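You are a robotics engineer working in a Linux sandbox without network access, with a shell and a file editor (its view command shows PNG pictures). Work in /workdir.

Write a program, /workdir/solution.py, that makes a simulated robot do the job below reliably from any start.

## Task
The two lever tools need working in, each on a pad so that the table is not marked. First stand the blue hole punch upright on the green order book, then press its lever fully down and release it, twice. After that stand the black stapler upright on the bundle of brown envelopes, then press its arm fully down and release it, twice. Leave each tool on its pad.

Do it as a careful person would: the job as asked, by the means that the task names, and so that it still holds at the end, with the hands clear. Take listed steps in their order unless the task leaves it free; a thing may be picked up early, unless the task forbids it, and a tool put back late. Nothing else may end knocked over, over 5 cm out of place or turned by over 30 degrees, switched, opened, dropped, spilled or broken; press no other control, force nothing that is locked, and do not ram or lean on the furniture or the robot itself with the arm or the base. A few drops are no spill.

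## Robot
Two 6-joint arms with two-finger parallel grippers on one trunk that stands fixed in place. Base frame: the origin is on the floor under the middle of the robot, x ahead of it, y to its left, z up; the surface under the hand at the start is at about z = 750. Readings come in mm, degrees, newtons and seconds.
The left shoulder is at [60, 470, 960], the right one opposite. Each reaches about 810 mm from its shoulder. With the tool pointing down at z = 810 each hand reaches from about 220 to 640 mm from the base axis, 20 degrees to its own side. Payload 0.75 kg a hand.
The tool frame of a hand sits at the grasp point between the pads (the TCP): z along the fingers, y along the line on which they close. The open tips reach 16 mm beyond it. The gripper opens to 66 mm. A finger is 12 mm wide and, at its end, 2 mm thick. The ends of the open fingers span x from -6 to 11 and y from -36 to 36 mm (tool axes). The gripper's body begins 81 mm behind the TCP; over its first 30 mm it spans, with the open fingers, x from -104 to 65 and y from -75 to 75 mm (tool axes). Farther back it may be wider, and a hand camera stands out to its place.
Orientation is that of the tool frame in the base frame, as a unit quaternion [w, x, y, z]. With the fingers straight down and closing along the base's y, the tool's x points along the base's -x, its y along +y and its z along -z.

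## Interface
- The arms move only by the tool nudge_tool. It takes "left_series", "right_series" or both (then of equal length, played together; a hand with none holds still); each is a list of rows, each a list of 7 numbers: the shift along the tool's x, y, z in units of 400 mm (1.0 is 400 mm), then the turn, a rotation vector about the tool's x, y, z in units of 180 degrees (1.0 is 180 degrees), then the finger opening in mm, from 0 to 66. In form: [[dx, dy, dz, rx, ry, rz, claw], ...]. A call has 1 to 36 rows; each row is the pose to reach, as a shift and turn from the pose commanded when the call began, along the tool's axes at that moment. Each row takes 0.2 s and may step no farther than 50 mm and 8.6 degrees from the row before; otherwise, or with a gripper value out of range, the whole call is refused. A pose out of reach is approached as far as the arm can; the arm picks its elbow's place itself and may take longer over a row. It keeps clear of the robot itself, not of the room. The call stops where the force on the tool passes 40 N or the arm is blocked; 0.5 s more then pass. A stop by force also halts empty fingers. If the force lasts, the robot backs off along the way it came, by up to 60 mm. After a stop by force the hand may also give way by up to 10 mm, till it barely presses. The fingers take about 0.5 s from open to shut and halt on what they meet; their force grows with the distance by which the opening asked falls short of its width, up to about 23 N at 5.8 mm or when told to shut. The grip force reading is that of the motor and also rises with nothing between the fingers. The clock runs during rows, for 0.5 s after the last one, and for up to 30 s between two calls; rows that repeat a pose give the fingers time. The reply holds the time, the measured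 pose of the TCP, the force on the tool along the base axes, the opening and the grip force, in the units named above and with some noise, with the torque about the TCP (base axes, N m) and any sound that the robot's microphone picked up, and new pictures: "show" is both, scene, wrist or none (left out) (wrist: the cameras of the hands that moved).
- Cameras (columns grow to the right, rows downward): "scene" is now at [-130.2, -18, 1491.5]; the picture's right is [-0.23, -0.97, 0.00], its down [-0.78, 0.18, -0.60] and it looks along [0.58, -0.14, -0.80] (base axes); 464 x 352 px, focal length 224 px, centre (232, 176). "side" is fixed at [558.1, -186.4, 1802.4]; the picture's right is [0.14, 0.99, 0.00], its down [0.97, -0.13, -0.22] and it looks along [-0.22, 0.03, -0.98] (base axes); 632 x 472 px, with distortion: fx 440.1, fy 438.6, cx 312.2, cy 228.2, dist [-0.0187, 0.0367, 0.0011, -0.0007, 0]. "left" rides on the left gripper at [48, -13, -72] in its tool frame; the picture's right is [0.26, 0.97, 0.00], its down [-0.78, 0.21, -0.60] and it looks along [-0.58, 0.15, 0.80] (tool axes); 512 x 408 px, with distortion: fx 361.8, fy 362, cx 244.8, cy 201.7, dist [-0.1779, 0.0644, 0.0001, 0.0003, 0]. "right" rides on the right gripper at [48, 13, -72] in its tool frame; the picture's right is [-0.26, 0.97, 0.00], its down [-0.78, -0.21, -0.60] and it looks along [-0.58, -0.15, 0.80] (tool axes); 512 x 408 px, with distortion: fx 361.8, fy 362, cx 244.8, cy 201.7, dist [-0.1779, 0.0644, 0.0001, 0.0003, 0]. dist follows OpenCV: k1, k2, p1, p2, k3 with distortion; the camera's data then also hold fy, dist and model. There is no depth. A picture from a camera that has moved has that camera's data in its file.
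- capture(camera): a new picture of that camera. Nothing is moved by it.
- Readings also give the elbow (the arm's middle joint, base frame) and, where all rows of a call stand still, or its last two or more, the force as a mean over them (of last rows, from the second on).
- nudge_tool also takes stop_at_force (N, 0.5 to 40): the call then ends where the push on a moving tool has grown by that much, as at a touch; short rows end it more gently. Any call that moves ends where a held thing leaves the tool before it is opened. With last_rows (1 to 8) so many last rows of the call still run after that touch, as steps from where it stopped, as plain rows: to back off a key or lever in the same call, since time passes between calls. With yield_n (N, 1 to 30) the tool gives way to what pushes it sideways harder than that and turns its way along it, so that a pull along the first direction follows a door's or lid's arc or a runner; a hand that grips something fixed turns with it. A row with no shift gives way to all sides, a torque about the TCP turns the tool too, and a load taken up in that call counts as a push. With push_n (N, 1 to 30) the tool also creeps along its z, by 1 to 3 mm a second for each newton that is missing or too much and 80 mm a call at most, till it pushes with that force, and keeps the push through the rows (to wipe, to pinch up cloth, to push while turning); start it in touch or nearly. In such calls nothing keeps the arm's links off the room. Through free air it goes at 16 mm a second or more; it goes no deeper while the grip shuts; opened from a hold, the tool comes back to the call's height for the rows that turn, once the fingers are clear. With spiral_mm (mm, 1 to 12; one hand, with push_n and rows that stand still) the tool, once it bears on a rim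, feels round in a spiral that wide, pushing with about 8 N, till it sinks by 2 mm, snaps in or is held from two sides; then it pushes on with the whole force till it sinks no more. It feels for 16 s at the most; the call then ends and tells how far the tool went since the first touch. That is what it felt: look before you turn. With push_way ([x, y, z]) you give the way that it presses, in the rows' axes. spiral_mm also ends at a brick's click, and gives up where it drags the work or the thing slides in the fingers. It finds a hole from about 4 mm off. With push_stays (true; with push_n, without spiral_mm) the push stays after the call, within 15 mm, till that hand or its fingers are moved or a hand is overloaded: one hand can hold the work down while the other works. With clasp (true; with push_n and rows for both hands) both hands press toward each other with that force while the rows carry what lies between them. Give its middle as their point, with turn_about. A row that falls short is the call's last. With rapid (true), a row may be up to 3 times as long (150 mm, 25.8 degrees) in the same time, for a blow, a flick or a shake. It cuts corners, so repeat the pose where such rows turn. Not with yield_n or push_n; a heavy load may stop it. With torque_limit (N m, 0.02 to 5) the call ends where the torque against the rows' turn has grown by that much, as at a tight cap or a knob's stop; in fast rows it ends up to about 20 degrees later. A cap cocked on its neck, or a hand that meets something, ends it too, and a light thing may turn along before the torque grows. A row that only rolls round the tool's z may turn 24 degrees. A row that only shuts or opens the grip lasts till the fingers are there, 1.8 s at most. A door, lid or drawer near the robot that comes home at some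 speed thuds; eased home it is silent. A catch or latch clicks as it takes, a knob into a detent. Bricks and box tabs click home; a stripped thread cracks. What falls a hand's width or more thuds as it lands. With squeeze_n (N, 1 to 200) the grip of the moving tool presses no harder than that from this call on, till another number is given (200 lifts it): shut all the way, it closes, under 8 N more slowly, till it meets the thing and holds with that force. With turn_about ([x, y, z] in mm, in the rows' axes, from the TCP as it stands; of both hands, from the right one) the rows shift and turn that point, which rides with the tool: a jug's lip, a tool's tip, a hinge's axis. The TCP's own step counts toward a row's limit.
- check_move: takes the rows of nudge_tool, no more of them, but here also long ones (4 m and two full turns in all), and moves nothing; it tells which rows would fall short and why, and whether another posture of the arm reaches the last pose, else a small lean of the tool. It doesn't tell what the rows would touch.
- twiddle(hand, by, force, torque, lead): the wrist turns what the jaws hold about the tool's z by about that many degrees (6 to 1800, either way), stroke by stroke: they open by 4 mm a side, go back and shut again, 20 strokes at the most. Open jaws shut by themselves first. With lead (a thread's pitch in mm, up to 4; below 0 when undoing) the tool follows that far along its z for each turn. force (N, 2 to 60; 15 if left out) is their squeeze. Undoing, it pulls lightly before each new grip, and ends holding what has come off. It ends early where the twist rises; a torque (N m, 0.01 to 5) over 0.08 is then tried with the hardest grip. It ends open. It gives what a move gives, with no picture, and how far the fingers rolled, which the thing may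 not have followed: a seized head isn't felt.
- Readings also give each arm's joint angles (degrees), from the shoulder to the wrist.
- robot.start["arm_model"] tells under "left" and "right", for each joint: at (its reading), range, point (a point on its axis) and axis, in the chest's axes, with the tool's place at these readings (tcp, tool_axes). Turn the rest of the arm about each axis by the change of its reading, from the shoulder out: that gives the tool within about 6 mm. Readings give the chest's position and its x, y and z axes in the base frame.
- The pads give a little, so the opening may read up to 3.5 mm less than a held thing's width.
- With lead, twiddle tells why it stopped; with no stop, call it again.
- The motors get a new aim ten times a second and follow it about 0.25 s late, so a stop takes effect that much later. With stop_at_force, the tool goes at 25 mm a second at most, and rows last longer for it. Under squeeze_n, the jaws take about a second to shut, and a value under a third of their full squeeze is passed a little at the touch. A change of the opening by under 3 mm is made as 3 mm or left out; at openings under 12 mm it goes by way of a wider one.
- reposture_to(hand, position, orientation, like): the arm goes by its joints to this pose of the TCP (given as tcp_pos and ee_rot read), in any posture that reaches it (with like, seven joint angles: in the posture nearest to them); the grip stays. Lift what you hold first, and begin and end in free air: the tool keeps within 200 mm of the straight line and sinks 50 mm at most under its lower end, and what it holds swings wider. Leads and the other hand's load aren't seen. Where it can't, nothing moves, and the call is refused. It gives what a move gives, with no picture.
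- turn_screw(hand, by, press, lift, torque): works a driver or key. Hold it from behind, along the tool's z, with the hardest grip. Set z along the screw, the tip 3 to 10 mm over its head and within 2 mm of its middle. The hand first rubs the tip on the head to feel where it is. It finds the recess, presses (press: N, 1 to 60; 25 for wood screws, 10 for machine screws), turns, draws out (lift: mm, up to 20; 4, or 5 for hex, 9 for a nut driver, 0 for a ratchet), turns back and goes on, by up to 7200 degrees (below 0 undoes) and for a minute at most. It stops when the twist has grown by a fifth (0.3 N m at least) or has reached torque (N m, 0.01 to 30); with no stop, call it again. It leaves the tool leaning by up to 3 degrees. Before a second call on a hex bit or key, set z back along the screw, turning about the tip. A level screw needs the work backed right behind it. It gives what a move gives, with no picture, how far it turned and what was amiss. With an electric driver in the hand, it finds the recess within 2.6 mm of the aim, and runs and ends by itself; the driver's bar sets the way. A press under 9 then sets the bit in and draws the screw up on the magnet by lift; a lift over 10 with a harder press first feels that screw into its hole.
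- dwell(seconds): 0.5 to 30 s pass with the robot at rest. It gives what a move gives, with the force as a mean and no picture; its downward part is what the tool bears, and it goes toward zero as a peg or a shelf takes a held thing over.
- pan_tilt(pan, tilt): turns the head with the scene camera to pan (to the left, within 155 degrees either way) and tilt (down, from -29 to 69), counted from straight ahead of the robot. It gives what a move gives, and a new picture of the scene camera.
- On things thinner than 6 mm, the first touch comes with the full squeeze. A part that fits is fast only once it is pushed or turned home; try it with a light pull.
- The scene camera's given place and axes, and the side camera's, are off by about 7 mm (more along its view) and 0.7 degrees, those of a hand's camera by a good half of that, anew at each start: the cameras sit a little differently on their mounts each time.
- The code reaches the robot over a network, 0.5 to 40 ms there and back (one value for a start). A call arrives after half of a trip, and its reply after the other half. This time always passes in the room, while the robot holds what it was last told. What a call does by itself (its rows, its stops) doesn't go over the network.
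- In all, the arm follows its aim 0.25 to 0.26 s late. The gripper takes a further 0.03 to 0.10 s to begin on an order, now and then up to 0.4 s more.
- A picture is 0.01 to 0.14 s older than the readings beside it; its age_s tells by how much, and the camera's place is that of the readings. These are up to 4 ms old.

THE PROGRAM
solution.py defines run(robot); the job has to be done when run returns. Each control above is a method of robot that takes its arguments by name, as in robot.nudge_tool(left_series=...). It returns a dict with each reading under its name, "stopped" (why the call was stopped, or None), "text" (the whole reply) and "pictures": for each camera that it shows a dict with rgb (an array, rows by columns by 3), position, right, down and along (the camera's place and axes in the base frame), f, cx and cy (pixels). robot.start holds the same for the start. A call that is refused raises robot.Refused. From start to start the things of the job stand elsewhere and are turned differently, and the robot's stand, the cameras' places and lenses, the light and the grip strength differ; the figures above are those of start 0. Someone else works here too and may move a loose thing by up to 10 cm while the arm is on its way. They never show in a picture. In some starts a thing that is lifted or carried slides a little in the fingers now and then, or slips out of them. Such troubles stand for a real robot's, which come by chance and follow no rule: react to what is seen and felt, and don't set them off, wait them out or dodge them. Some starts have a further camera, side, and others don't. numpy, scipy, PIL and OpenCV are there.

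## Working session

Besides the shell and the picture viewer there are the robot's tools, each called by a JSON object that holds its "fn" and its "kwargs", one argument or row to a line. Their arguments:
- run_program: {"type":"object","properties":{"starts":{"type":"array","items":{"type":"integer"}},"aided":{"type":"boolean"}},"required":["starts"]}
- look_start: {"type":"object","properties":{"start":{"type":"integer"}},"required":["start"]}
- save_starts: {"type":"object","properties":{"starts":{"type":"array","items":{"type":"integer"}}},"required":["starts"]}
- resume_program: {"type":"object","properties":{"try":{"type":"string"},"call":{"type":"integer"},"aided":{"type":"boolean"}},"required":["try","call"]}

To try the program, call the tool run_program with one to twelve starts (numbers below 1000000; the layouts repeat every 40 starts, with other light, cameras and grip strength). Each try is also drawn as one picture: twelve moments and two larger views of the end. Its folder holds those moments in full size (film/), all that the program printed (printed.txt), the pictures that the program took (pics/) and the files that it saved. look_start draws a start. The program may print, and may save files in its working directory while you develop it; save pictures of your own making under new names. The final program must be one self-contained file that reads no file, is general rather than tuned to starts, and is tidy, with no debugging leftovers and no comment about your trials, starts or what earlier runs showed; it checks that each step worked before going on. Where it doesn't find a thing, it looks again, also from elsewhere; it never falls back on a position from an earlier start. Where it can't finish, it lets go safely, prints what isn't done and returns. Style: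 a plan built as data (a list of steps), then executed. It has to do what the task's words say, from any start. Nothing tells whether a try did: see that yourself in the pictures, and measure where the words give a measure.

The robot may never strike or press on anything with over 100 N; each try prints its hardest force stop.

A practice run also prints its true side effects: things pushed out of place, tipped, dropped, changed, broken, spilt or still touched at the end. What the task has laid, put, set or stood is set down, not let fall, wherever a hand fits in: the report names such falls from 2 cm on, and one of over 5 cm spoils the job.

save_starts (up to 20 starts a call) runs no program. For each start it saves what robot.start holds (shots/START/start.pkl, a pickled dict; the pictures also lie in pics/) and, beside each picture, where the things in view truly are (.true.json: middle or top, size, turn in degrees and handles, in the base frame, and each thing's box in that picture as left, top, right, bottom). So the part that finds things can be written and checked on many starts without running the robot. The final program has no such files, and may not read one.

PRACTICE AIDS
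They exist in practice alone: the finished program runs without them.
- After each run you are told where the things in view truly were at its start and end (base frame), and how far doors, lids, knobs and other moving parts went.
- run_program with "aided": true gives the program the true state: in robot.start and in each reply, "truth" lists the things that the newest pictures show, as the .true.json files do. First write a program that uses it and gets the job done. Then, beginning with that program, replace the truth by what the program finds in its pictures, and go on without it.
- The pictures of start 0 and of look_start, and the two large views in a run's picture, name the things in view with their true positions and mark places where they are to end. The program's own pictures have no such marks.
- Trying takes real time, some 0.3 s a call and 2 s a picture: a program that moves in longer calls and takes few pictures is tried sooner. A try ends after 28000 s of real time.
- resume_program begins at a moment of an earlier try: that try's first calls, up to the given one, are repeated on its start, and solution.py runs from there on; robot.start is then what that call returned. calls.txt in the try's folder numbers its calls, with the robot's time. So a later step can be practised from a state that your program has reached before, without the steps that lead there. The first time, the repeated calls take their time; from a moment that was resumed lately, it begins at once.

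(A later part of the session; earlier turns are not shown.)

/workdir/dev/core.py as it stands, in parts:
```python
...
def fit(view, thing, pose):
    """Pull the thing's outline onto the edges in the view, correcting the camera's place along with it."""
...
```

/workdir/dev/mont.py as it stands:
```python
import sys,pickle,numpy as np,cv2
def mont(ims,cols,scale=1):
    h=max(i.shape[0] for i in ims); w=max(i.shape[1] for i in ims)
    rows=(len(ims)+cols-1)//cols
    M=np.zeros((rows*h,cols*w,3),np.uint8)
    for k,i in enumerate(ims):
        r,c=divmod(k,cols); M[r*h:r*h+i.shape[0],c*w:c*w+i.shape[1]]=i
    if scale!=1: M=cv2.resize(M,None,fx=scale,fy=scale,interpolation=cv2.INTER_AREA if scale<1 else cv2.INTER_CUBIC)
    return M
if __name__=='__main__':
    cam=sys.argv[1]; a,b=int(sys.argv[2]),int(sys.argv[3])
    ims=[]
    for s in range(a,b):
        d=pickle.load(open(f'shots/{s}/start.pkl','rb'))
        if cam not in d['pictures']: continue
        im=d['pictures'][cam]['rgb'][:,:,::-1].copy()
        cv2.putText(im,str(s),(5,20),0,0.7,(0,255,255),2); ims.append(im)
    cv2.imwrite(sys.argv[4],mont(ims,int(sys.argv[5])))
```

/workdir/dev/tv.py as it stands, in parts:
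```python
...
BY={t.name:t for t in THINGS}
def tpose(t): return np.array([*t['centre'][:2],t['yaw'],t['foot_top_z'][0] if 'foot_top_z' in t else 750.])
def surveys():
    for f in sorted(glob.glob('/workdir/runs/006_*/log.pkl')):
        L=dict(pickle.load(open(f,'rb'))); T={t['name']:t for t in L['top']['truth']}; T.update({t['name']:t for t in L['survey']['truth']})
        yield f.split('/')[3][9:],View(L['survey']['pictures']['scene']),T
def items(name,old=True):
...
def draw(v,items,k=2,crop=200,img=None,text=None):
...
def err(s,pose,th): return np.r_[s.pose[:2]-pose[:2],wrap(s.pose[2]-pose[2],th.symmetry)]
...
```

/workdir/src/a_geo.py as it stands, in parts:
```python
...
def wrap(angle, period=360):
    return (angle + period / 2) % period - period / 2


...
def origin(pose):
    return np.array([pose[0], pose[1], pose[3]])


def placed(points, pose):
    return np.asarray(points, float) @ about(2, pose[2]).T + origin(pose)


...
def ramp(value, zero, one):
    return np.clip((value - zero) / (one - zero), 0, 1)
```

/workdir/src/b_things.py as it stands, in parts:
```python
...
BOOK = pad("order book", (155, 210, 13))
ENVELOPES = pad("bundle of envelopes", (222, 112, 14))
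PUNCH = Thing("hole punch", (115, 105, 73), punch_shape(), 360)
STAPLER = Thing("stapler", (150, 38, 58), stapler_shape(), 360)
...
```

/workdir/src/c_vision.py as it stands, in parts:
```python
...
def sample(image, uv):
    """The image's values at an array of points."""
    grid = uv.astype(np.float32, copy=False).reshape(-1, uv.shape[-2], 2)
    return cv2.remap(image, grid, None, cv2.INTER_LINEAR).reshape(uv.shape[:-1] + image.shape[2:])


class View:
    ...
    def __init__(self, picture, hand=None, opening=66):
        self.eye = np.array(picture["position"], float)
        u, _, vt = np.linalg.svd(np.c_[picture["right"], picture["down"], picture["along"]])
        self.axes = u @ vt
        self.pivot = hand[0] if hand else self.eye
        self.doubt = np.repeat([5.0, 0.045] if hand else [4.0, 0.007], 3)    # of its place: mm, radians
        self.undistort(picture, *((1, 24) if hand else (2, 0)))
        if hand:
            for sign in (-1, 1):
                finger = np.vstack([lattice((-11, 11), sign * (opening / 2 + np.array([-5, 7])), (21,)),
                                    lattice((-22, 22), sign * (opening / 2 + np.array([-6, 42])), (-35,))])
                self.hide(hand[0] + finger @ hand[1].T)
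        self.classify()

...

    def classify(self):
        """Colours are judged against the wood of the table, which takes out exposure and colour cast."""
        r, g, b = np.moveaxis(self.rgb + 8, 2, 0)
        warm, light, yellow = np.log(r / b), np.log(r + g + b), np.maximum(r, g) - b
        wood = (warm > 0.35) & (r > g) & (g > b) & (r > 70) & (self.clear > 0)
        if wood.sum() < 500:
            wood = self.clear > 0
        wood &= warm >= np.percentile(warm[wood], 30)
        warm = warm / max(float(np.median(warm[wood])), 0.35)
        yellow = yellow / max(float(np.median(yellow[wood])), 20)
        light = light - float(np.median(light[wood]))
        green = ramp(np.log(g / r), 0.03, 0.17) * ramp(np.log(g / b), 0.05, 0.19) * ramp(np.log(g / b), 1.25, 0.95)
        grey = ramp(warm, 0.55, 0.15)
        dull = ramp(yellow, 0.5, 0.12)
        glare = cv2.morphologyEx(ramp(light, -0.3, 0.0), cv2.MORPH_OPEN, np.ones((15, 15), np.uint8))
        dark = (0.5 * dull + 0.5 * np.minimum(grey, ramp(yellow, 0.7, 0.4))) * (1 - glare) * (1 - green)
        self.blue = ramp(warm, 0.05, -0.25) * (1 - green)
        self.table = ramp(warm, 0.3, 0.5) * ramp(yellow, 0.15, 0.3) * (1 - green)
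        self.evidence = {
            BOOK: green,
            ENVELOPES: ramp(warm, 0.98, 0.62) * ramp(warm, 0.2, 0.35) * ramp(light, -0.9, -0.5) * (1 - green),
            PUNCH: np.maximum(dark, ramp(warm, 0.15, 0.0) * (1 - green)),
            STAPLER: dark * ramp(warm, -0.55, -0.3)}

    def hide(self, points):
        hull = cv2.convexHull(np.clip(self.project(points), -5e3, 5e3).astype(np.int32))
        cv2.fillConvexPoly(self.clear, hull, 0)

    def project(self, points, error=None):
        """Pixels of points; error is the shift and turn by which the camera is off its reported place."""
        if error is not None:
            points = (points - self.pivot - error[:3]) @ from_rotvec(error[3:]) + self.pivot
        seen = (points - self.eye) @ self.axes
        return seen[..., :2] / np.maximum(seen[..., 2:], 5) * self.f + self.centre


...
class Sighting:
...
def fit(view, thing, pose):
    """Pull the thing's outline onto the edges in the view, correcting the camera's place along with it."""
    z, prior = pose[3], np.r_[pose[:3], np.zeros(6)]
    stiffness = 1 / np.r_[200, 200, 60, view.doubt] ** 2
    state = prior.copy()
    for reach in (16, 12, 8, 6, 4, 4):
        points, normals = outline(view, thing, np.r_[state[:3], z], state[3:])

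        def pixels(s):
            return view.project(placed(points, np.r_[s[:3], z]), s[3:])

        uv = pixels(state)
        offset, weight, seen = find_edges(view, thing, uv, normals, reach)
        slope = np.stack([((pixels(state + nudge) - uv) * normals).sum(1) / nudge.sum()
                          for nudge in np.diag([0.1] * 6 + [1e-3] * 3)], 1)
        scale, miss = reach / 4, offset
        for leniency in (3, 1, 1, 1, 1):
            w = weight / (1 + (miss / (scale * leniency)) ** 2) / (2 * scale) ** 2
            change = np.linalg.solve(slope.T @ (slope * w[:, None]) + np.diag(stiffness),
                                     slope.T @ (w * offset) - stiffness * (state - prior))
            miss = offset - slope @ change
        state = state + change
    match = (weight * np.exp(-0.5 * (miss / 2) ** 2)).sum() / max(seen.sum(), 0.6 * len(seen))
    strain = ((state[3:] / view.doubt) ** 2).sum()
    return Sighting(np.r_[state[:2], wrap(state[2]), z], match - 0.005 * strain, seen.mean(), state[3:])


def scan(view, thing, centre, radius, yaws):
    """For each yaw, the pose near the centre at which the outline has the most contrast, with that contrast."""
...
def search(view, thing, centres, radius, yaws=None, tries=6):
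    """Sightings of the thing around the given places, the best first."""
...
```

```bash
cd /workdir/src; python - <<'E'
s=open('c_vision.py').read()
a=s.index('    def classify(self):'); b=s.index('    def hide(self')
s=s[:a]+'''    def classify(self):
        """Colours are judged against the table's wood and the greys in view, which takes out exposure and cast."""
        r, g, b = np.moveaxis(self.rgb + 8, 2, 0)
        warm, light = np.log(r / b), np.log(r + g + b)
        wood = (warm > 0.35) & (r > g) & (g > b) & (r > 70)
        if wood.sum() < 500:
            wood = self.clear > 0
        wood_warm = float(np.median(warm[wood]))
        greys = warm[(np.abs(warm - wood_warm + 0.8) < 0.35) & (g < 1.2 * r)]
        cast = float(np.clip(np.median(greys) if len(greys) else 0, wood_warm - 0.92, wood_warm - 0.62))
        r, b, warm = r * math.exp(-cast / 2), b * math.exp(cast / 2), warm - cast
        yellow = np.maximum(r, g) - b
        yellow /= max(float(np.median(yellow[wood])), 20)
        light -= float(np.median(light[wood]))
        green = ramp(np.log(g / r), 0.03, 0.17) * ramp(np.log(g / b), 0.05, 0.19) * ramp(np.log(g / b), 1.25, 0.95)
        glare = cv2.morphologyEx(ramp(light, -0.3, 0.0), cv2.MORPH_OPEN, np.ones((15, 15), np.uint8))
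        dull = 0.5 * ramp(yellow, 0.55, 0.15) + 0.5 * np.minimum(ramp(warm, 0.5, 0.15), ramp(yellow, 0.7, 0.4))
        dark = dull * (1 - glare) * (1 - green)
        self.backdrop = np.maximum(ramp(warm, 0.12, 0.3), green)
        self.evidence = {
            BOOK: green,
            ENVELOPES: ramp(warm, 0.82, 0.5) * ramp(warm, 0.15, 0.3) * ramp(light, -0.9, -0.5) * (1 - green),
            PUNCH: np.maximum(dark, ramp(warm, 0.05, -0.1) * (1 - green)),
            STAPLER: dark * ramp(warm, -0.45, -0.25)}

'''+s[b:]
s=s.replace('''    match = (weight * np.exp(-0.5 * (miss / 2) ** 2)).sum() / max(seen.sum(), 0.6 * len(seen))
    strain = ((state[3:] / view.doubt) ** 2).sum()
    return Sighting(np.r_[state[:2], wrap(state[2]), z], match - 0.005 * strain, seen.mean(), state[3:])
''','''    pose, error = np.r_[state[:2], wrap(state[2]), z], state[3:]
    if len(thing.parts) > 1:
        weight = weight * sample(view.backdrop, pixels(state) + 7 * normals)
    match = (weight * np.exp(-0.5 * (miss / 2) ** 2)).sum() / max(seen.sum(), 0.6 * len(seen))
    body = np.vstack([part.mean(0) + share * (part - part.mean(0)) for part in thing.parts for share in (0.3, 0.55, 0.8)])
    uv = view.project(placed(body, pose), error)
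    clear = sample(view.clear, uv)
    filled = (sample(view.evidence[thing], uv) * clear).sum() / max(clear.sum(), 1)
    return Sighting(pose, match * min(1, filled / 0.7) - 0.005 * ((error / view.doubt) ** 2).sum(), seen.mean(), error)
''')
open('c_vision.py','w').write(s)
E
cat a_geo.py b_things.py c_vision.py > ../dev/core.py; cd ../dev; python tv.py
cat > t6.py <<'E'
from tv import *
rng=np.random.default_rng(0)
for name in sys.argv[1:]:
    th=BY[name]; ims=[]
    for s,side,v,pose in items(name):
        c=origin(pose)+np.r_[rng.normal(0,12,2),0]; t0=time.time(); S=search(v,th,[c],56,tries=4)
        oth=[x.match for x in S if abs(wrap(x.pose[2]-S[0].pose[2],th.symmetry))>30]
        print(s,side[0],f"{str(err(S[0],pose,th).round()):17s} {S[0].match:.2f} o{max(oth+[0]):.2f} seen {S[0].seen:.2f} {time.time()-t0:.1f}")
        ims.append(draw(v,[(th,S[0].pose,S[0].error)],crop=240,text=f'{s} {S[0].match:.2f}'))
    cv2.imwrite('m1.png',mont(ims,8))
E
python t6.py 'order book' 'bundle of envelopes' 'hole punch' stapler
```

```text
40  | [-1. -2.  0.]     0.85 o0.36 f0.00 | [-9. -2.  0.]     0.62 o0.00 f0.26 | [ 10. -11.  -2.]  0.73 o0.48 f0.37 | [ 3. -2.  0.]     0.67 o0.53 f0.27 1.5
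41  | [-12.  -1.   0.]  0.88 o0.35 f0.00 | [-11.  -8.  -1.]  0.55 o0.00 f0.44 | [ 0. -3.  2.]     0.66 o0.57 f0.40 | [  72. -474.   20.] 0.27 o0.00 f0.22 1.6
42  | [17.  5.  1.]     0.87 o0.38 f0.42 | [12.  6.  1.]     0.54 o0.00 f0.18 | [21.  3. -2.]     0.74 o0.59 f0.43 | [18. 12.  1.]     0.68 o0.60 f0.30 1.7
43  | [ 5. -7.  2.]     0.81 o0.38 f0.28 | [-2. -5.  0.]     0.60 o0.00 f0.46 | [10. -4. -0.]     0.75 o0.57 f0.39 | [10.  4.  0.]     0.64 o0.58 f0.29 1.4
44  | [13. 10.  0.]     0.90 o0.40 f0.42 | [ 4. 10. -0.]     0.60 o0.00 f0.16 | [ 8.  3. -1.]     0.77 o0.55 f0.46 | [14. 18. -0.]     0.68 o0.57 f0.26 1.3
45  | [ 5. -8.  1.]     0.86 o0.37 f0.39 | [ 9. -3. -1.]     0.43 o0.00 f0.37 | [ 15. -20.  -0.]  0.77 o0.55 f0.45 | [10. -8.  3.]     0.51 o0.51 f0.32 1.4
46  | [-5. 14.  0.]     0.89 o0.38 f0.24 | [-11.  11.   0.]  0.60 o0.00 f0.15 | [ 1.  7. -1.]     0.74 o0.57 f0.38 | [-5. 10.  2.]     0.65 o0.58 f0.28 1.6
47  | [ 9.  4. -0.]     0.83 o0.34 f0.36 | [8. 0. 1.]        0.61 o0.00 f0.35 | [17.  1.  1.]     0.69 o0.52 f0.40 | [15.  4. -1.]     0.56 o0.56 f0.24 1.4
48  | [-1. -4. -1.]     0.85 o0.37 f0.00 | [ 5. -3. -0.]     0.54 o0.00 f0.17 | [11. -3.  0.]     0.77 o0.45 f0.42 | [ 9. -2. -2.]     0.56 o0.54 f0.27 1.5
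49  | [13.  6.  0.]     0.86 o0.36 f0.00 | [ 9.  8. -1.]     0.60 o0.00 f0.41 | [15.  1. -1.]     0.73 o0.36 f0.36 | [14. 14.  0.]     0.59 o0.53 f0.28 1.7
50  | [-4. -3. -0.]     0.79 o0.36 f0.35 | [ 7. -6.  0.]     0.61 o0.00 f0.29 | [  7. -12.  -1.]  0.68 o0.43 f0.37 | [13. -1.  0.]     0.68 o0.54 f0.27 1.5
57  | [ 6. -1.  1.]     0.83 o0.38 f0.34 | [ -1. -10.  -0.]  0.57 o0.00 f0.40 | [ 7. -3.  2.]     0.78 o0.74 f0.00 | [   3.   -5. -170.] 0.46 o0.00 f0.36 1.7
40 r [-3.  0.  4.]     0.90 o0.50 seen 0.80 0.1
41 r [-3. 17. -1.]     0.92 o0.58 seen 0.92 0.1
42 r [ 7. -3.  1.]     0.93 o0.49 seen 0.87 0.1
43 r [ -8. -10.  -3.]  0.80 o0.41 seen 1.00 0.1
44 r [ 13. -11.   0.]  0.87 o0.37 seen 0.93 0.1
45 r [-12.  25.  -1.]  0.88 o0.58 seen 0.92 0.1
46 r [-16.  -2.  -1.]  0.85 o0.49 seen 0.96 0.1
47 r [ 15. -22.  -5.]  0.89 o0.51 seen 0.92 0.1
48 r [-14. -17.  -2.]  0.80 o0.50 seen 1.00 0.1
49 r [-18. -29.  -4.]  0.82 o0.41 seen 1.00 0.1
50 r [-13. -12.  -0.]  0.86 o0.58 seen 1.00 0.1
57 l [7. 6. 1.]        0.79 o0.45 seen 0.84 0.1
40 r [-11.  -6.   3.]  0.70 o0.36 seen 0.92 0.1
41 l [2. 5. 0.]        0.69 o0.22 seen 0.74 0.1
42 l [-9. -2.  3.]     0.44 o0.18 seen 0.89 0.1
43 l [ 0.  3. -1.]     0.51 o0.38 seen 0.87 0.1
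44 l [-5.  1.  2.]     0.50 o0.36 seen 1.00 0.1
45 r [  1. -23.  -2.]  0.60 o0.37 seen 1.00 0.1
46 l [-16.  -1.  -5.]  0.53 o0.38 seen 0.90 0.1
47 l [-14.   2.   0.]  0.60 o0.21 seen 0.79 0.1
48 l [-0.  4. -1.]     0.57 o0.28 seen 0.94 0.1
49 l [-15. -15.  -1.]  0.61 o0.14 seen 0.88 0.1
50 l [-12.  -4.   3.]  0.61 o0.24 seen 0.92 0.1
57 l [ -5. -10.   0.]  0.73 o0.31 seen 0.96 0.0
40 r [ 6. -1.  2.]     0.75 o0.38 seen 0.95 0.2
40 r [ 5. 12.  1.]     0.77 o0.45 seen 1.00 0.2
41 r [-12. -14.  -1.]  0.65 o0.40 seen 0.98 0.2
41 r [ -3. -10.  -1.]  0.44 o0.20 seen 0.90 0.2
42 r [11. -2.  0.]     0.76 o0.42 seen 0.98 0.1
42 r [3. 5. 2.]        0.76 o0.45 seen 1.00 0.2
43 r [  6. -11.  -3.]  0.67 o0.38 seen 1.00 0.2
43 r [ 4.  2. -1.]     0.76 o0.49 seen 1.00 0.2
44 r [ 0. -4.  0.]     0.80 o0.44 seen 1.00 0.2
44 r [2. 3. 1.]        0.70 o0.35 seen 1.00 0.2
45 r [ 6.  5. -2.]     0.82 o0.42 seen 0.90 0.2
45 r [ 7. -3. -2.]     0.84 o0.46 seen 1.00 0.2
46 r [ 2.  2. -0.]     0.80 o0.41 seen 1.00 0.2
46 r [13. -4. -1.]     0.76 o0.45 seen 1.00 0.2
47 r [14. -7. -7.]     0.75 o0.39 seen 0.88 0.2
47 r [-10.  -5.  -6.]  0.68 o0.30 seen 0.97 0.2
48 r [ 2. -2. -3.]     0.87 o0.61 seen 0.87 0.2
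48 r [ 1. -6. -2.]     0.70 o0.33 seen 1.00 0.2
49 r [ 6.  2. -5.]     0.85 o0.59 seen 0.82 0.1
49 r [-19. -17.  -6.]  0.74 o0.22 seen 0.62 0.2
50 r [ 5. -1.  0.]     0.66 o0.31 seen 0.73 0.2
50 r [-1. -3.  1.]     0.61 o0.27 seen 0.83 0.2
57 l [-9. -1.  1.]     0.82 o0.48 seen 1.00 0.2
2 r [ 51. -24. -10.]  0.21 o0.11 seen 1.00 0.2
2 r [63. 15. 90.]     0.28 o0.26 seen 0.51 0.2
2 r [-2. -6.  0.]     0.43 o0.30 seen 0.65 0.2
2 r [-3. -3. -2.]     0.52 o0.26 seen 0.79 0.2
2 r [-3.  6.  4.]     0.34 o0.28 seen 0.55 0.2
2 r [  6. -26.   7.]  0.34 o0.29 seen 0.91 0.1
40 r [-4.  0.  2.]     0.86 o0.61 seen 1.00 0.1
40 r [-8. -2.  2.]     0.84 o0.67 seen 1.00 0.1
41 l [ 15. -10.  -0.]  0.65 o0.41 seen 1.00 0.1
41 l [ -1. -15.   1.]  0.58 o0.30 seen 0.97 0.1
42 l [ 4. -8.  1.]     0.84 o0.58 seen 1.00 0.1
42 l [ 5. -9.  1.]     0.80 o0.67 seen 1.00 0.1
43 l [-7. -0. -2.]     0.53 o0.33 seen 1.00 0.1
43 l [-1. -6. -3.]     0.76 o0.41 seen 1.00 0.1
44 l [-1. -3.  1.]     0.91 o0.76 seen 1.00 0.1
44 l [-1. -2.  2.]     0.80 o0.54 seen 1.00 0.1
45 r [ -5. -10.  -2.]  0.71 o0.36 seen 1.00 0.1
45 r [-2. -2. -2.]     0.80 o0.56 seen 1.00 0.1
46 l [-4. -9. -4.]     0.84 o0.54 seen 0.81 0.1
46 l [-9.  6. -5.]     0.29 o0.21 seen 1.00 0.1
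47 l [3. 6. 0.]        0.77 o0.36 seen 0.92 0.1
47 l [-6. -1.  0.]     0.86 o0.57 seen 0.76 0.1
48 l [11. 10. -2.]     0.82 o0.57 seen 1.00 0.1
48 l [-3.  4. -2.]     0.80 o0.46 seen 0.80 0.1
49 l [ -4. -12.  -1.]  0.65 o0.43 seen 1.00 0.1
49 l [  1. -14.   0.]  0.67 o0.40 seen 0.68 0.1
50 l [ 1. -1.  1.]     0.68 o0.49 seen 0.83 0.1
50 l [ 0. -7.  1.]     0.78 o0.62 seen 1.00 0.1
57 l [  -8.   -2. -179.] 0.67 o0.66 seen 1.00 0.1
57 l [-4. -2.  1.]     0.68 o0.56 seen 0.90 0.1
2 l [ -6. -11.  -0.]  0.32 o0.19 seen 1.00 0.1
2 l [ -2. -13.  -1.]  0.57 o0.34 seen 0.96 0.1
2 l [  4. -13.   1.]  0.68 o0.47 seen 0.76 0.1
2 l [ 3. -5. -1.]     0.58 o0.37 seen 0.84 0.1
2 l [ 4. -1.  2.]     0.71 o0.55 seen 1.00 0.1
2 l [-10.   3.   7.]  0.40 o0.33 seen 0.85 0.1
2 l [-18.  -8.   7.]  0.13 o0.10 seen 0.79 0.1
```

View /workdir/dev/m1.png

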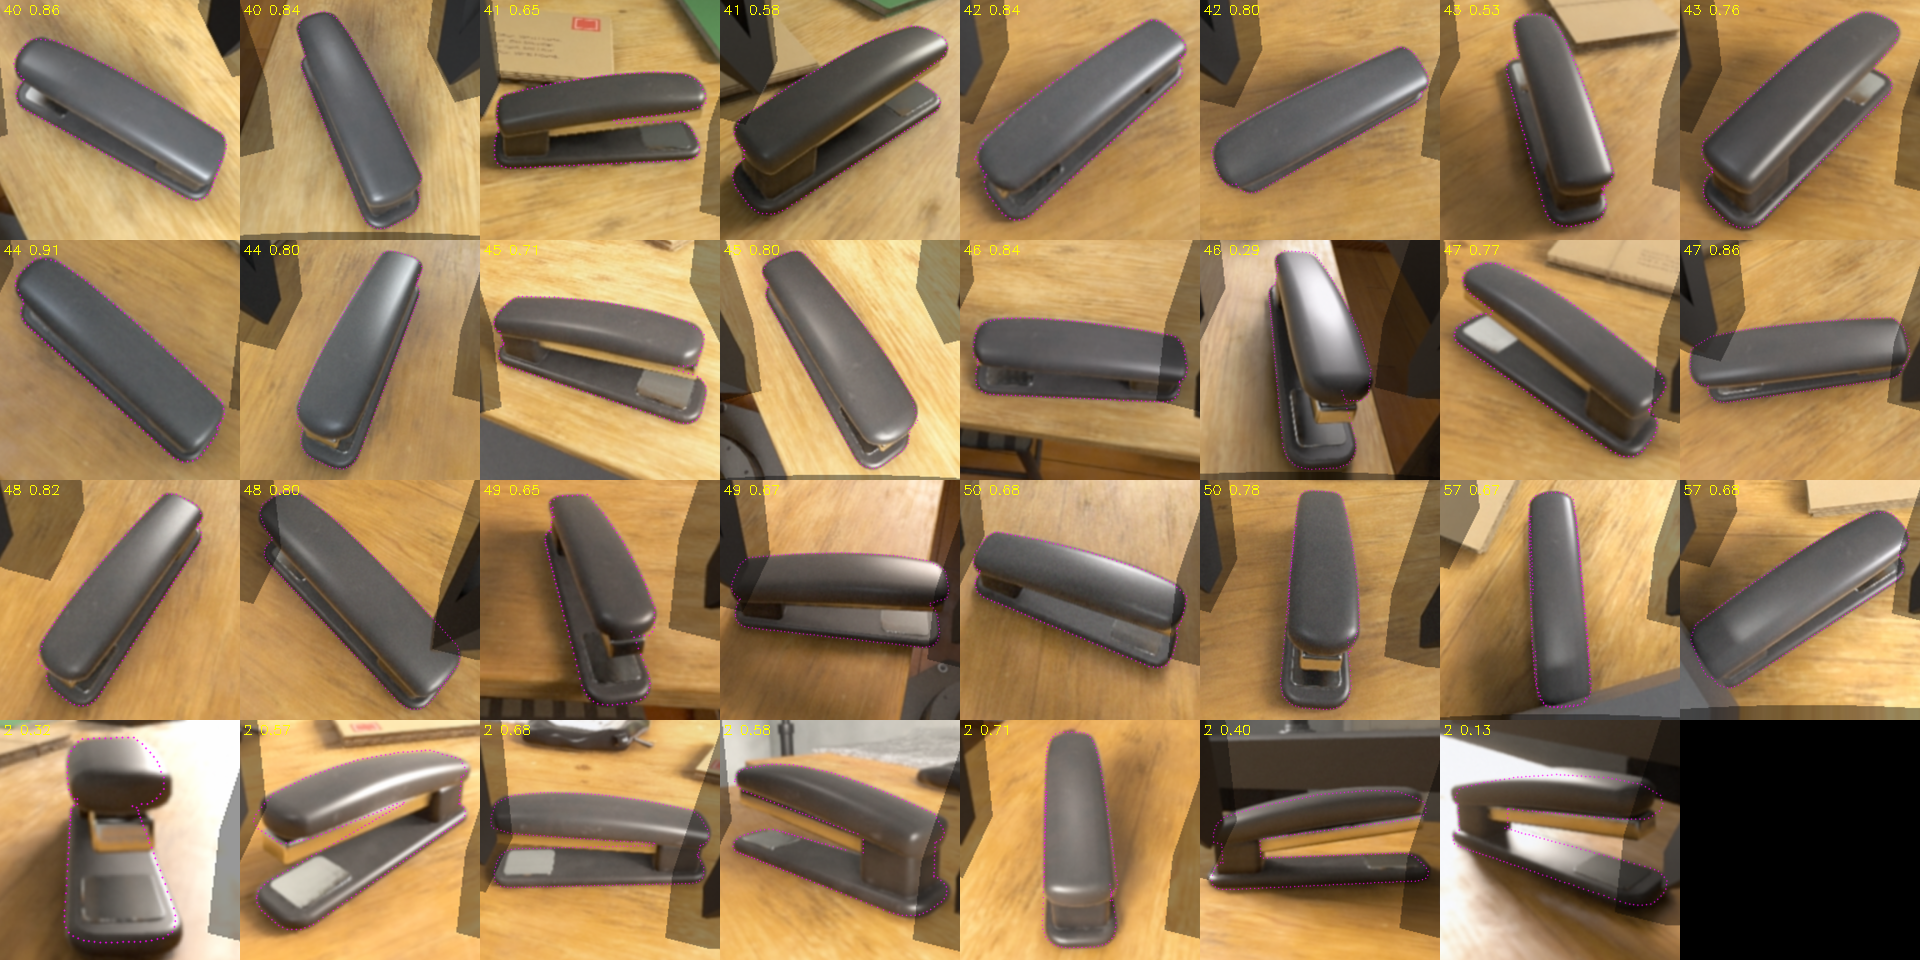

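```bash
cd /workdir/dev; cat > t7.py <<'E'
from tv import *
ims=[]
for s,v,T in surveys():
    if s not in sys.argv[2:]: continue
    th=BY[sys.argv[1]]; pose=tpose(T[th.name])
    H=sorted(scan(v,th,origin(pose),24,[pose[2],pose[2]+180]),key=lambda h:-h[0]); S=fit(v,th,H[0][1]); print(s,[round(float(h[0]),2) for h in H],S.match,err(S,pose,th))
    for img in (None,v.evidence[th],v.backdrop): ims.append(draw(v,[(th,S.pose,S.error)],k=4,crop=300,img=img,text=s))
cv2.imwrite('m1.png',mont(ims,6))
E
python t7.py stapler 41 45 57 47
```

```text
41 [0.31, 0.3] 0.30345712561920657 [-5.2 -0.3  1. ]
45 [0.5, 0.46] 0.5131995330125674 [   6.6   -8.1 -171.4]
47 [0.54, 0.52] 0.5680849397887324 [15.5  3.8 -1.4]
57 [0.36, 0.32] 0.4581629523609286 [   2.6   -5.5 -170.4]
```

View /workdir/dev/m1.png

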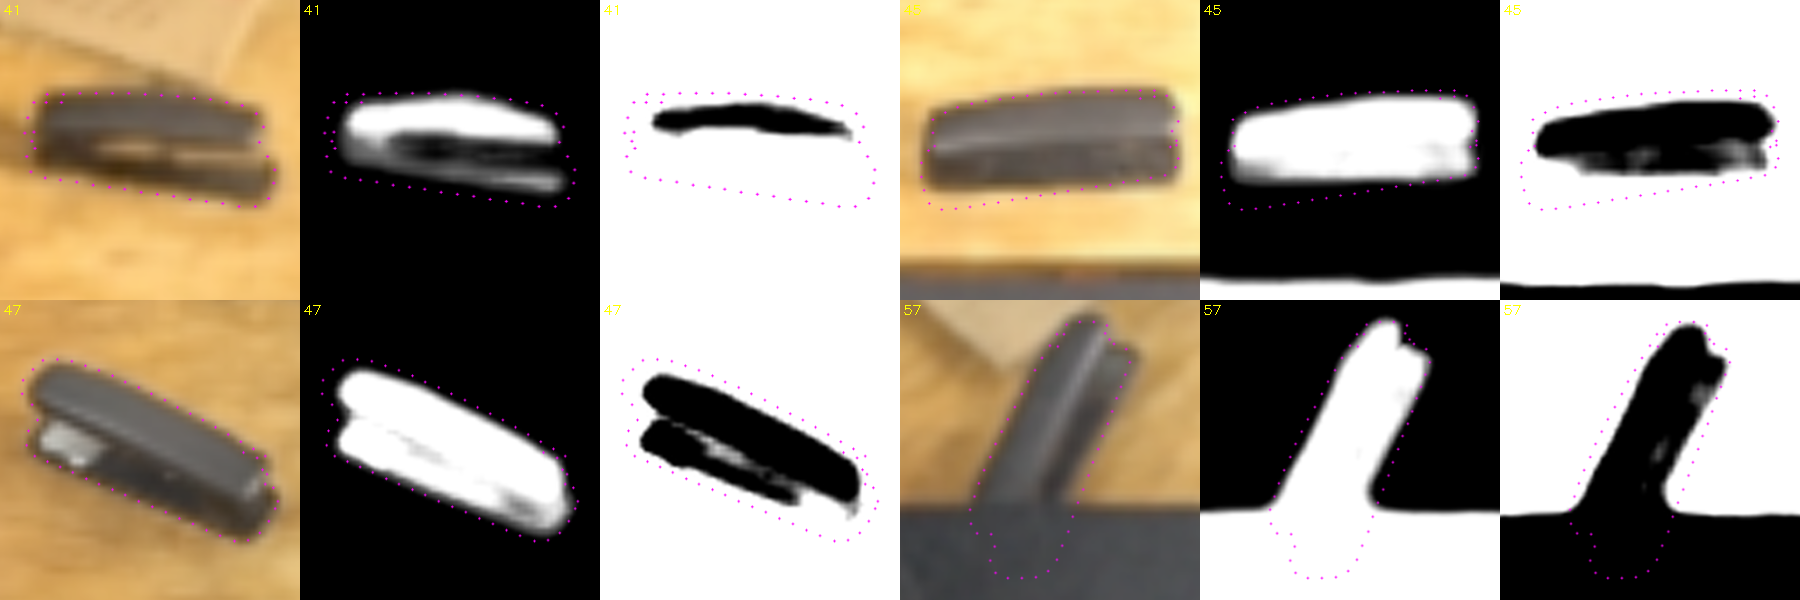

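```bash
cd /workdir/src; python - <<'E'
s=open('c_vision.py').read()
s=s.replace('''        glare = cv2.morphologyEx(ramp(light, -0.3, 0.0), cv2.MORPH_OPEN, np.ones((15, 15), np.uint8))
        dull = 0.5 * ramp(yellow, 0.55, 0.15) + 0.5 * np.minimum(ramp(warm, 0.5, 0.15), ramp(yellow, 0.7, 0.4))
        dark = dull * (1 - glare) * (1 - green)
''','''        if close_up:
            glare = cv2.morphologyEx(ramp(light, -0.3, 0.0), cv2.MORPH_OPEN, np.ones((15, 15), np.uint8))
            dull = ramp(yellow, 0.55, 0.15) + np.minimum(ramp(warm, 0.5, 0.15), ramp(yellow, 0.7, 0.4))
            dark = 0.5 * dull * (1 - glare) * (1 - green)
        else:
            dark = ramp(yellow, 0.8, 0.35) * ramp(light, 0.05, -0.3) * (1 - green)
''').replace('def classify(self):','def classify(self, close_up):').replace('self.classify()','self.classify(close_up=hand is not None)')
open('c_vision.py','w').write(s)
E
cat a_geo.py b_things.py c_vision.py > ../dev/core.py; cd ../dev; python tv.py; ls ../shots/3 ../shots/3/pics; python - <<'E'
import json,glob
f=glob.glob('/workdir/shots/3/pics/*scene*true.json'); print(open(f[0]).read()[:1500])
E
```

```text
40  | [-1. -2.  0.]     0.85 o0.36 f0.00 | [-9. -2.  0.]     0.62 o0.00 f0.26 | [ 7. -9. -1.]     0.76 o0.50 f0.00 | [-0. -1. -0.]     0.81 o0.67 f0.33 1.4
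41  | [-12.  -1.   0.]  0.88 o0.35 f0.00 | [-11.  -8.  -1.]  0.55 o0.00 f0.44 | [-2. -1.  1.]     0.59 o0.51 f0.00 | [-1. -0. -0.]     0.76 o0.61 f0.40 1.7
42  | [17.  5.  1.]     0.87 o0.38 f0.42 | [12.  6.  1.]     0.54 o0.00 f0.18 | [18.  2.  1.]     0.67 o0.58 f0.41 | [14. 12.  1.]     0.84 o0.70 f0.44 1.5
43  | [ 5. -7.  2.]     0.81 o0.38 f0.28 | [-2. -5.  0.]     0.60 o0.00 f0.46 | [ 7. -3. -1.]     0.79 o0.59 f0.00 | [ 6.  2. -1.]     0.77 o0.69 f0.37 1.5
44  | [13. 10.  0.]     0.90 o0.40 f0.42 | [ 4. 10. -0.]     0.60 o0.00 f0.16 | [ 4.  6. -1.]     0.64 o0.53 f0.44 | [11. 16. -0.]     0.71 o0.57 f0.40 1.5
45  | [ 5. -8.  1.]     0.86 o0.37 f0.39 | [ 9. -3. -1.]     0.43 o0.00 f0.37 | [ 13. -17.   1.]  0.83 o0.55 f0.41 | [10. -8.  1.]     0.83 o0.73 f0.36 1.5
46  | [-5. 14.  0.]     0.89 o0.38 f0.24 | [-11.  11.   0.]  0.60 o0.00 f0.15 | [-1.  8.  0.]     0.77 o0.62 f0.39 | [-7. 10.  2.]     0.80 o0.73 f0.37 1.5
47  | [ 9.  4. -0.]     0.83 o0.34 f0.36 | [8. 0. 1.]        0.61 o0.00 f0.35 | [17.  2.  0.]     0.74 o0.56 f0.37 | [13.  2. -0.]     0.84 o0.70 f0.36 1.3
48  | [-1. -4. -1.]     0.85 o0.37 f0.00 | [ 5. -3. -0.]     0.54 o0.00 f0.17 | [ 9. -3. -0.]     0.81 o0.47 f0.00 | [9. 0. 0.]        0.84 o0.71 f0.42 1.7
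49  | [13.  6.  0.]     0.86 o0.36 f0.00 | [ 9.  8. -1.]     0.60 o0.00 f0.41 | [11.  4. -1.]     0.73 o0.42 f0.36 | [14. 14. -1.]     0.53 o0.49 f0.41 1.2
50  | [-4. -3. -0.]     0.79 o0.36 f0.35 | [ 7. -6.  0.]     0.61 o0.00 f0.29 | [ 4. -9. -1.]     0.64 o0.38 f0.39 | [ 8. -2.  0.]     0.78 o0.65 f0.35 1.3
57  | [ 6. -1.  1.]     0.83 o0.38 f0.34 | [ -1. -10.  -0.]  0.57 o0.00 f0.40 | [10. -3.  2.]     0.84 o0.72 f0.00 | [   6.   -5. -171.] 0.52 o0.51 f0.48 1.3
../shots/3:
pics
start.pkl

../shots/3/pics:
000_left.json
000_left.png
000_left.true.json
000_right.json
000_right.png
000_right.true.json
000_scene.json
000_scene.png
000_scene.true.json
000_side.json
000_side.png
000_side.true.json
{"time_s": 0.0, "things": [{"name": "hole punch", "centre": [473.0, -166.0, 769.0], "size": [115.0, 105.0, 38.0], "yaw": -14.0, "tilt": 0, "foot_top_z": [750.0, 788.0], "box": [230, 193, 253, 216]}, {"name": "order book", "centre": [676.0, -178.0, 756.0], "size": [155.0, 210.0, 13.0], "yaw": -81.0, "tilt": 0, "foot_top_z": [750.0, 763.0], "box": [221, 167, 247, 193]}, {"name": "hole punch lever", "centre": [470.0, -176.0, 808.0], "handles": [[464.0, -202.0, 822.0]], "moves": "turns", "axis": [0.97, -0.24, 0.0], "pivot": [480.0, -138.0, 784.0], "now": -0.0, "shut_open": [0.0, 16.0], "box": [235, 189, 253, 209]}, {"name": "stapler", "centre": [430.0, 253.0, 766.0], "size": [150.0, 38.0, 32.0], "yaw": 152.0, "tilt": 0, "foot_top_z": [750.0, 782.0], "box": [138, 211, 163, 240]}, {"name": "bundle of envelopes", "centre": [558.0, 78.0, 757.0], "size": [224.0, 114.0, 14.0], "yaw": -24.0, "tilt": 0, "foot_top_z": [750.0, 764.0], "box": [170, 180, 209, 219]}, {"name": "stapler arm", "centre": [429.0, 254.0, 791.0], "handles": [[465.0, 234.0, 806.0]], "moves": "turns", "axis": [0.47, 0.88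, 0.0], "pivot": [378.0, 281.0, 774.0], "now": -0.0, "shut_open": [0.0, 9.0], "box": [136, 206, 160, 236]}]}
```

```bash
cd /workdir; python - <<'E'
import pickle,numpy as np
for s in (0,5,17,23,31):
    d=pickle.load(open(f'shots/{s}/start.pkl','rb')); print(d['chest position'],d['head pan, tilt'],d['pictures']['scene']['position'])
print(d.keys())
E
ls runs/004_start3/film; python - <<'E'
import cv2,glob,sys
sys.path.insert(0,'/workdir/dev')
from mont import mont
fs=sorted(glob.glob('/workdir/runs/004_start3/film/*'))
ims=[cv2.imread(f) for f in fs]; print([i.shape for i in ims])
cv2.imwrite('/workdir/dev/m1.png',mont([ims[i] for i in (1,3,6,9)],2))
E
```

```text
[-0.1, -0.0, 959.9] [-13.2, 53.1] [-130.2  -18.  1491.5]
[-0.0, 0.1, 960.1] [-23.0, 60.7] [-142.6  -27.3 1481.7]
[0.1, 0.0, 959.8] [9.4, 53.2] [-129.2   12.9 1491.4]
[0.2, 0.0, 959.9] [-23.8, 48.7] [-130.5  -33.7 1497.8]
[0.2, -0.0, 960.1] [11.6, 52.1] [-128.5   16.1 1492.9]
dict_keys(['stopped', 'text', 'clock', 'left_tcp_pos', 'left_ee_rot', 'left_force', 'left_ft_torque', 'left_gripper_width', 'left_grasp_force', 'left_joint angles', 'left_elbow', 'right_tcp_pos', 'right_ee_rot', 'right_force', 'right_ft_torque', 'right_gripper_width', 'right_grasp_force', 'right_joint angles', 'right_elbow', 'chest position', 'chest axes', 'head pan, tilt', 'pictures', 'arm_model'])
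00_0s.png
01_14s.png
02_25s.png
03_38s.png
04_49s.png
05_64s.png
06_74s.png
07_85s.png
08_98s.png
09_110s.png
10_123s.png
11_134s.png
[(400, 640, 3), (400, 640, 3), (400, 640, 3), (400, 640, 3), (400, 640, 3), (400, 640, 3), (400, 640, 3), (400, 640, 3), (400, 640, 3), (400, 640, 3), (400, 640, 3), (400, 640, 3)]
```

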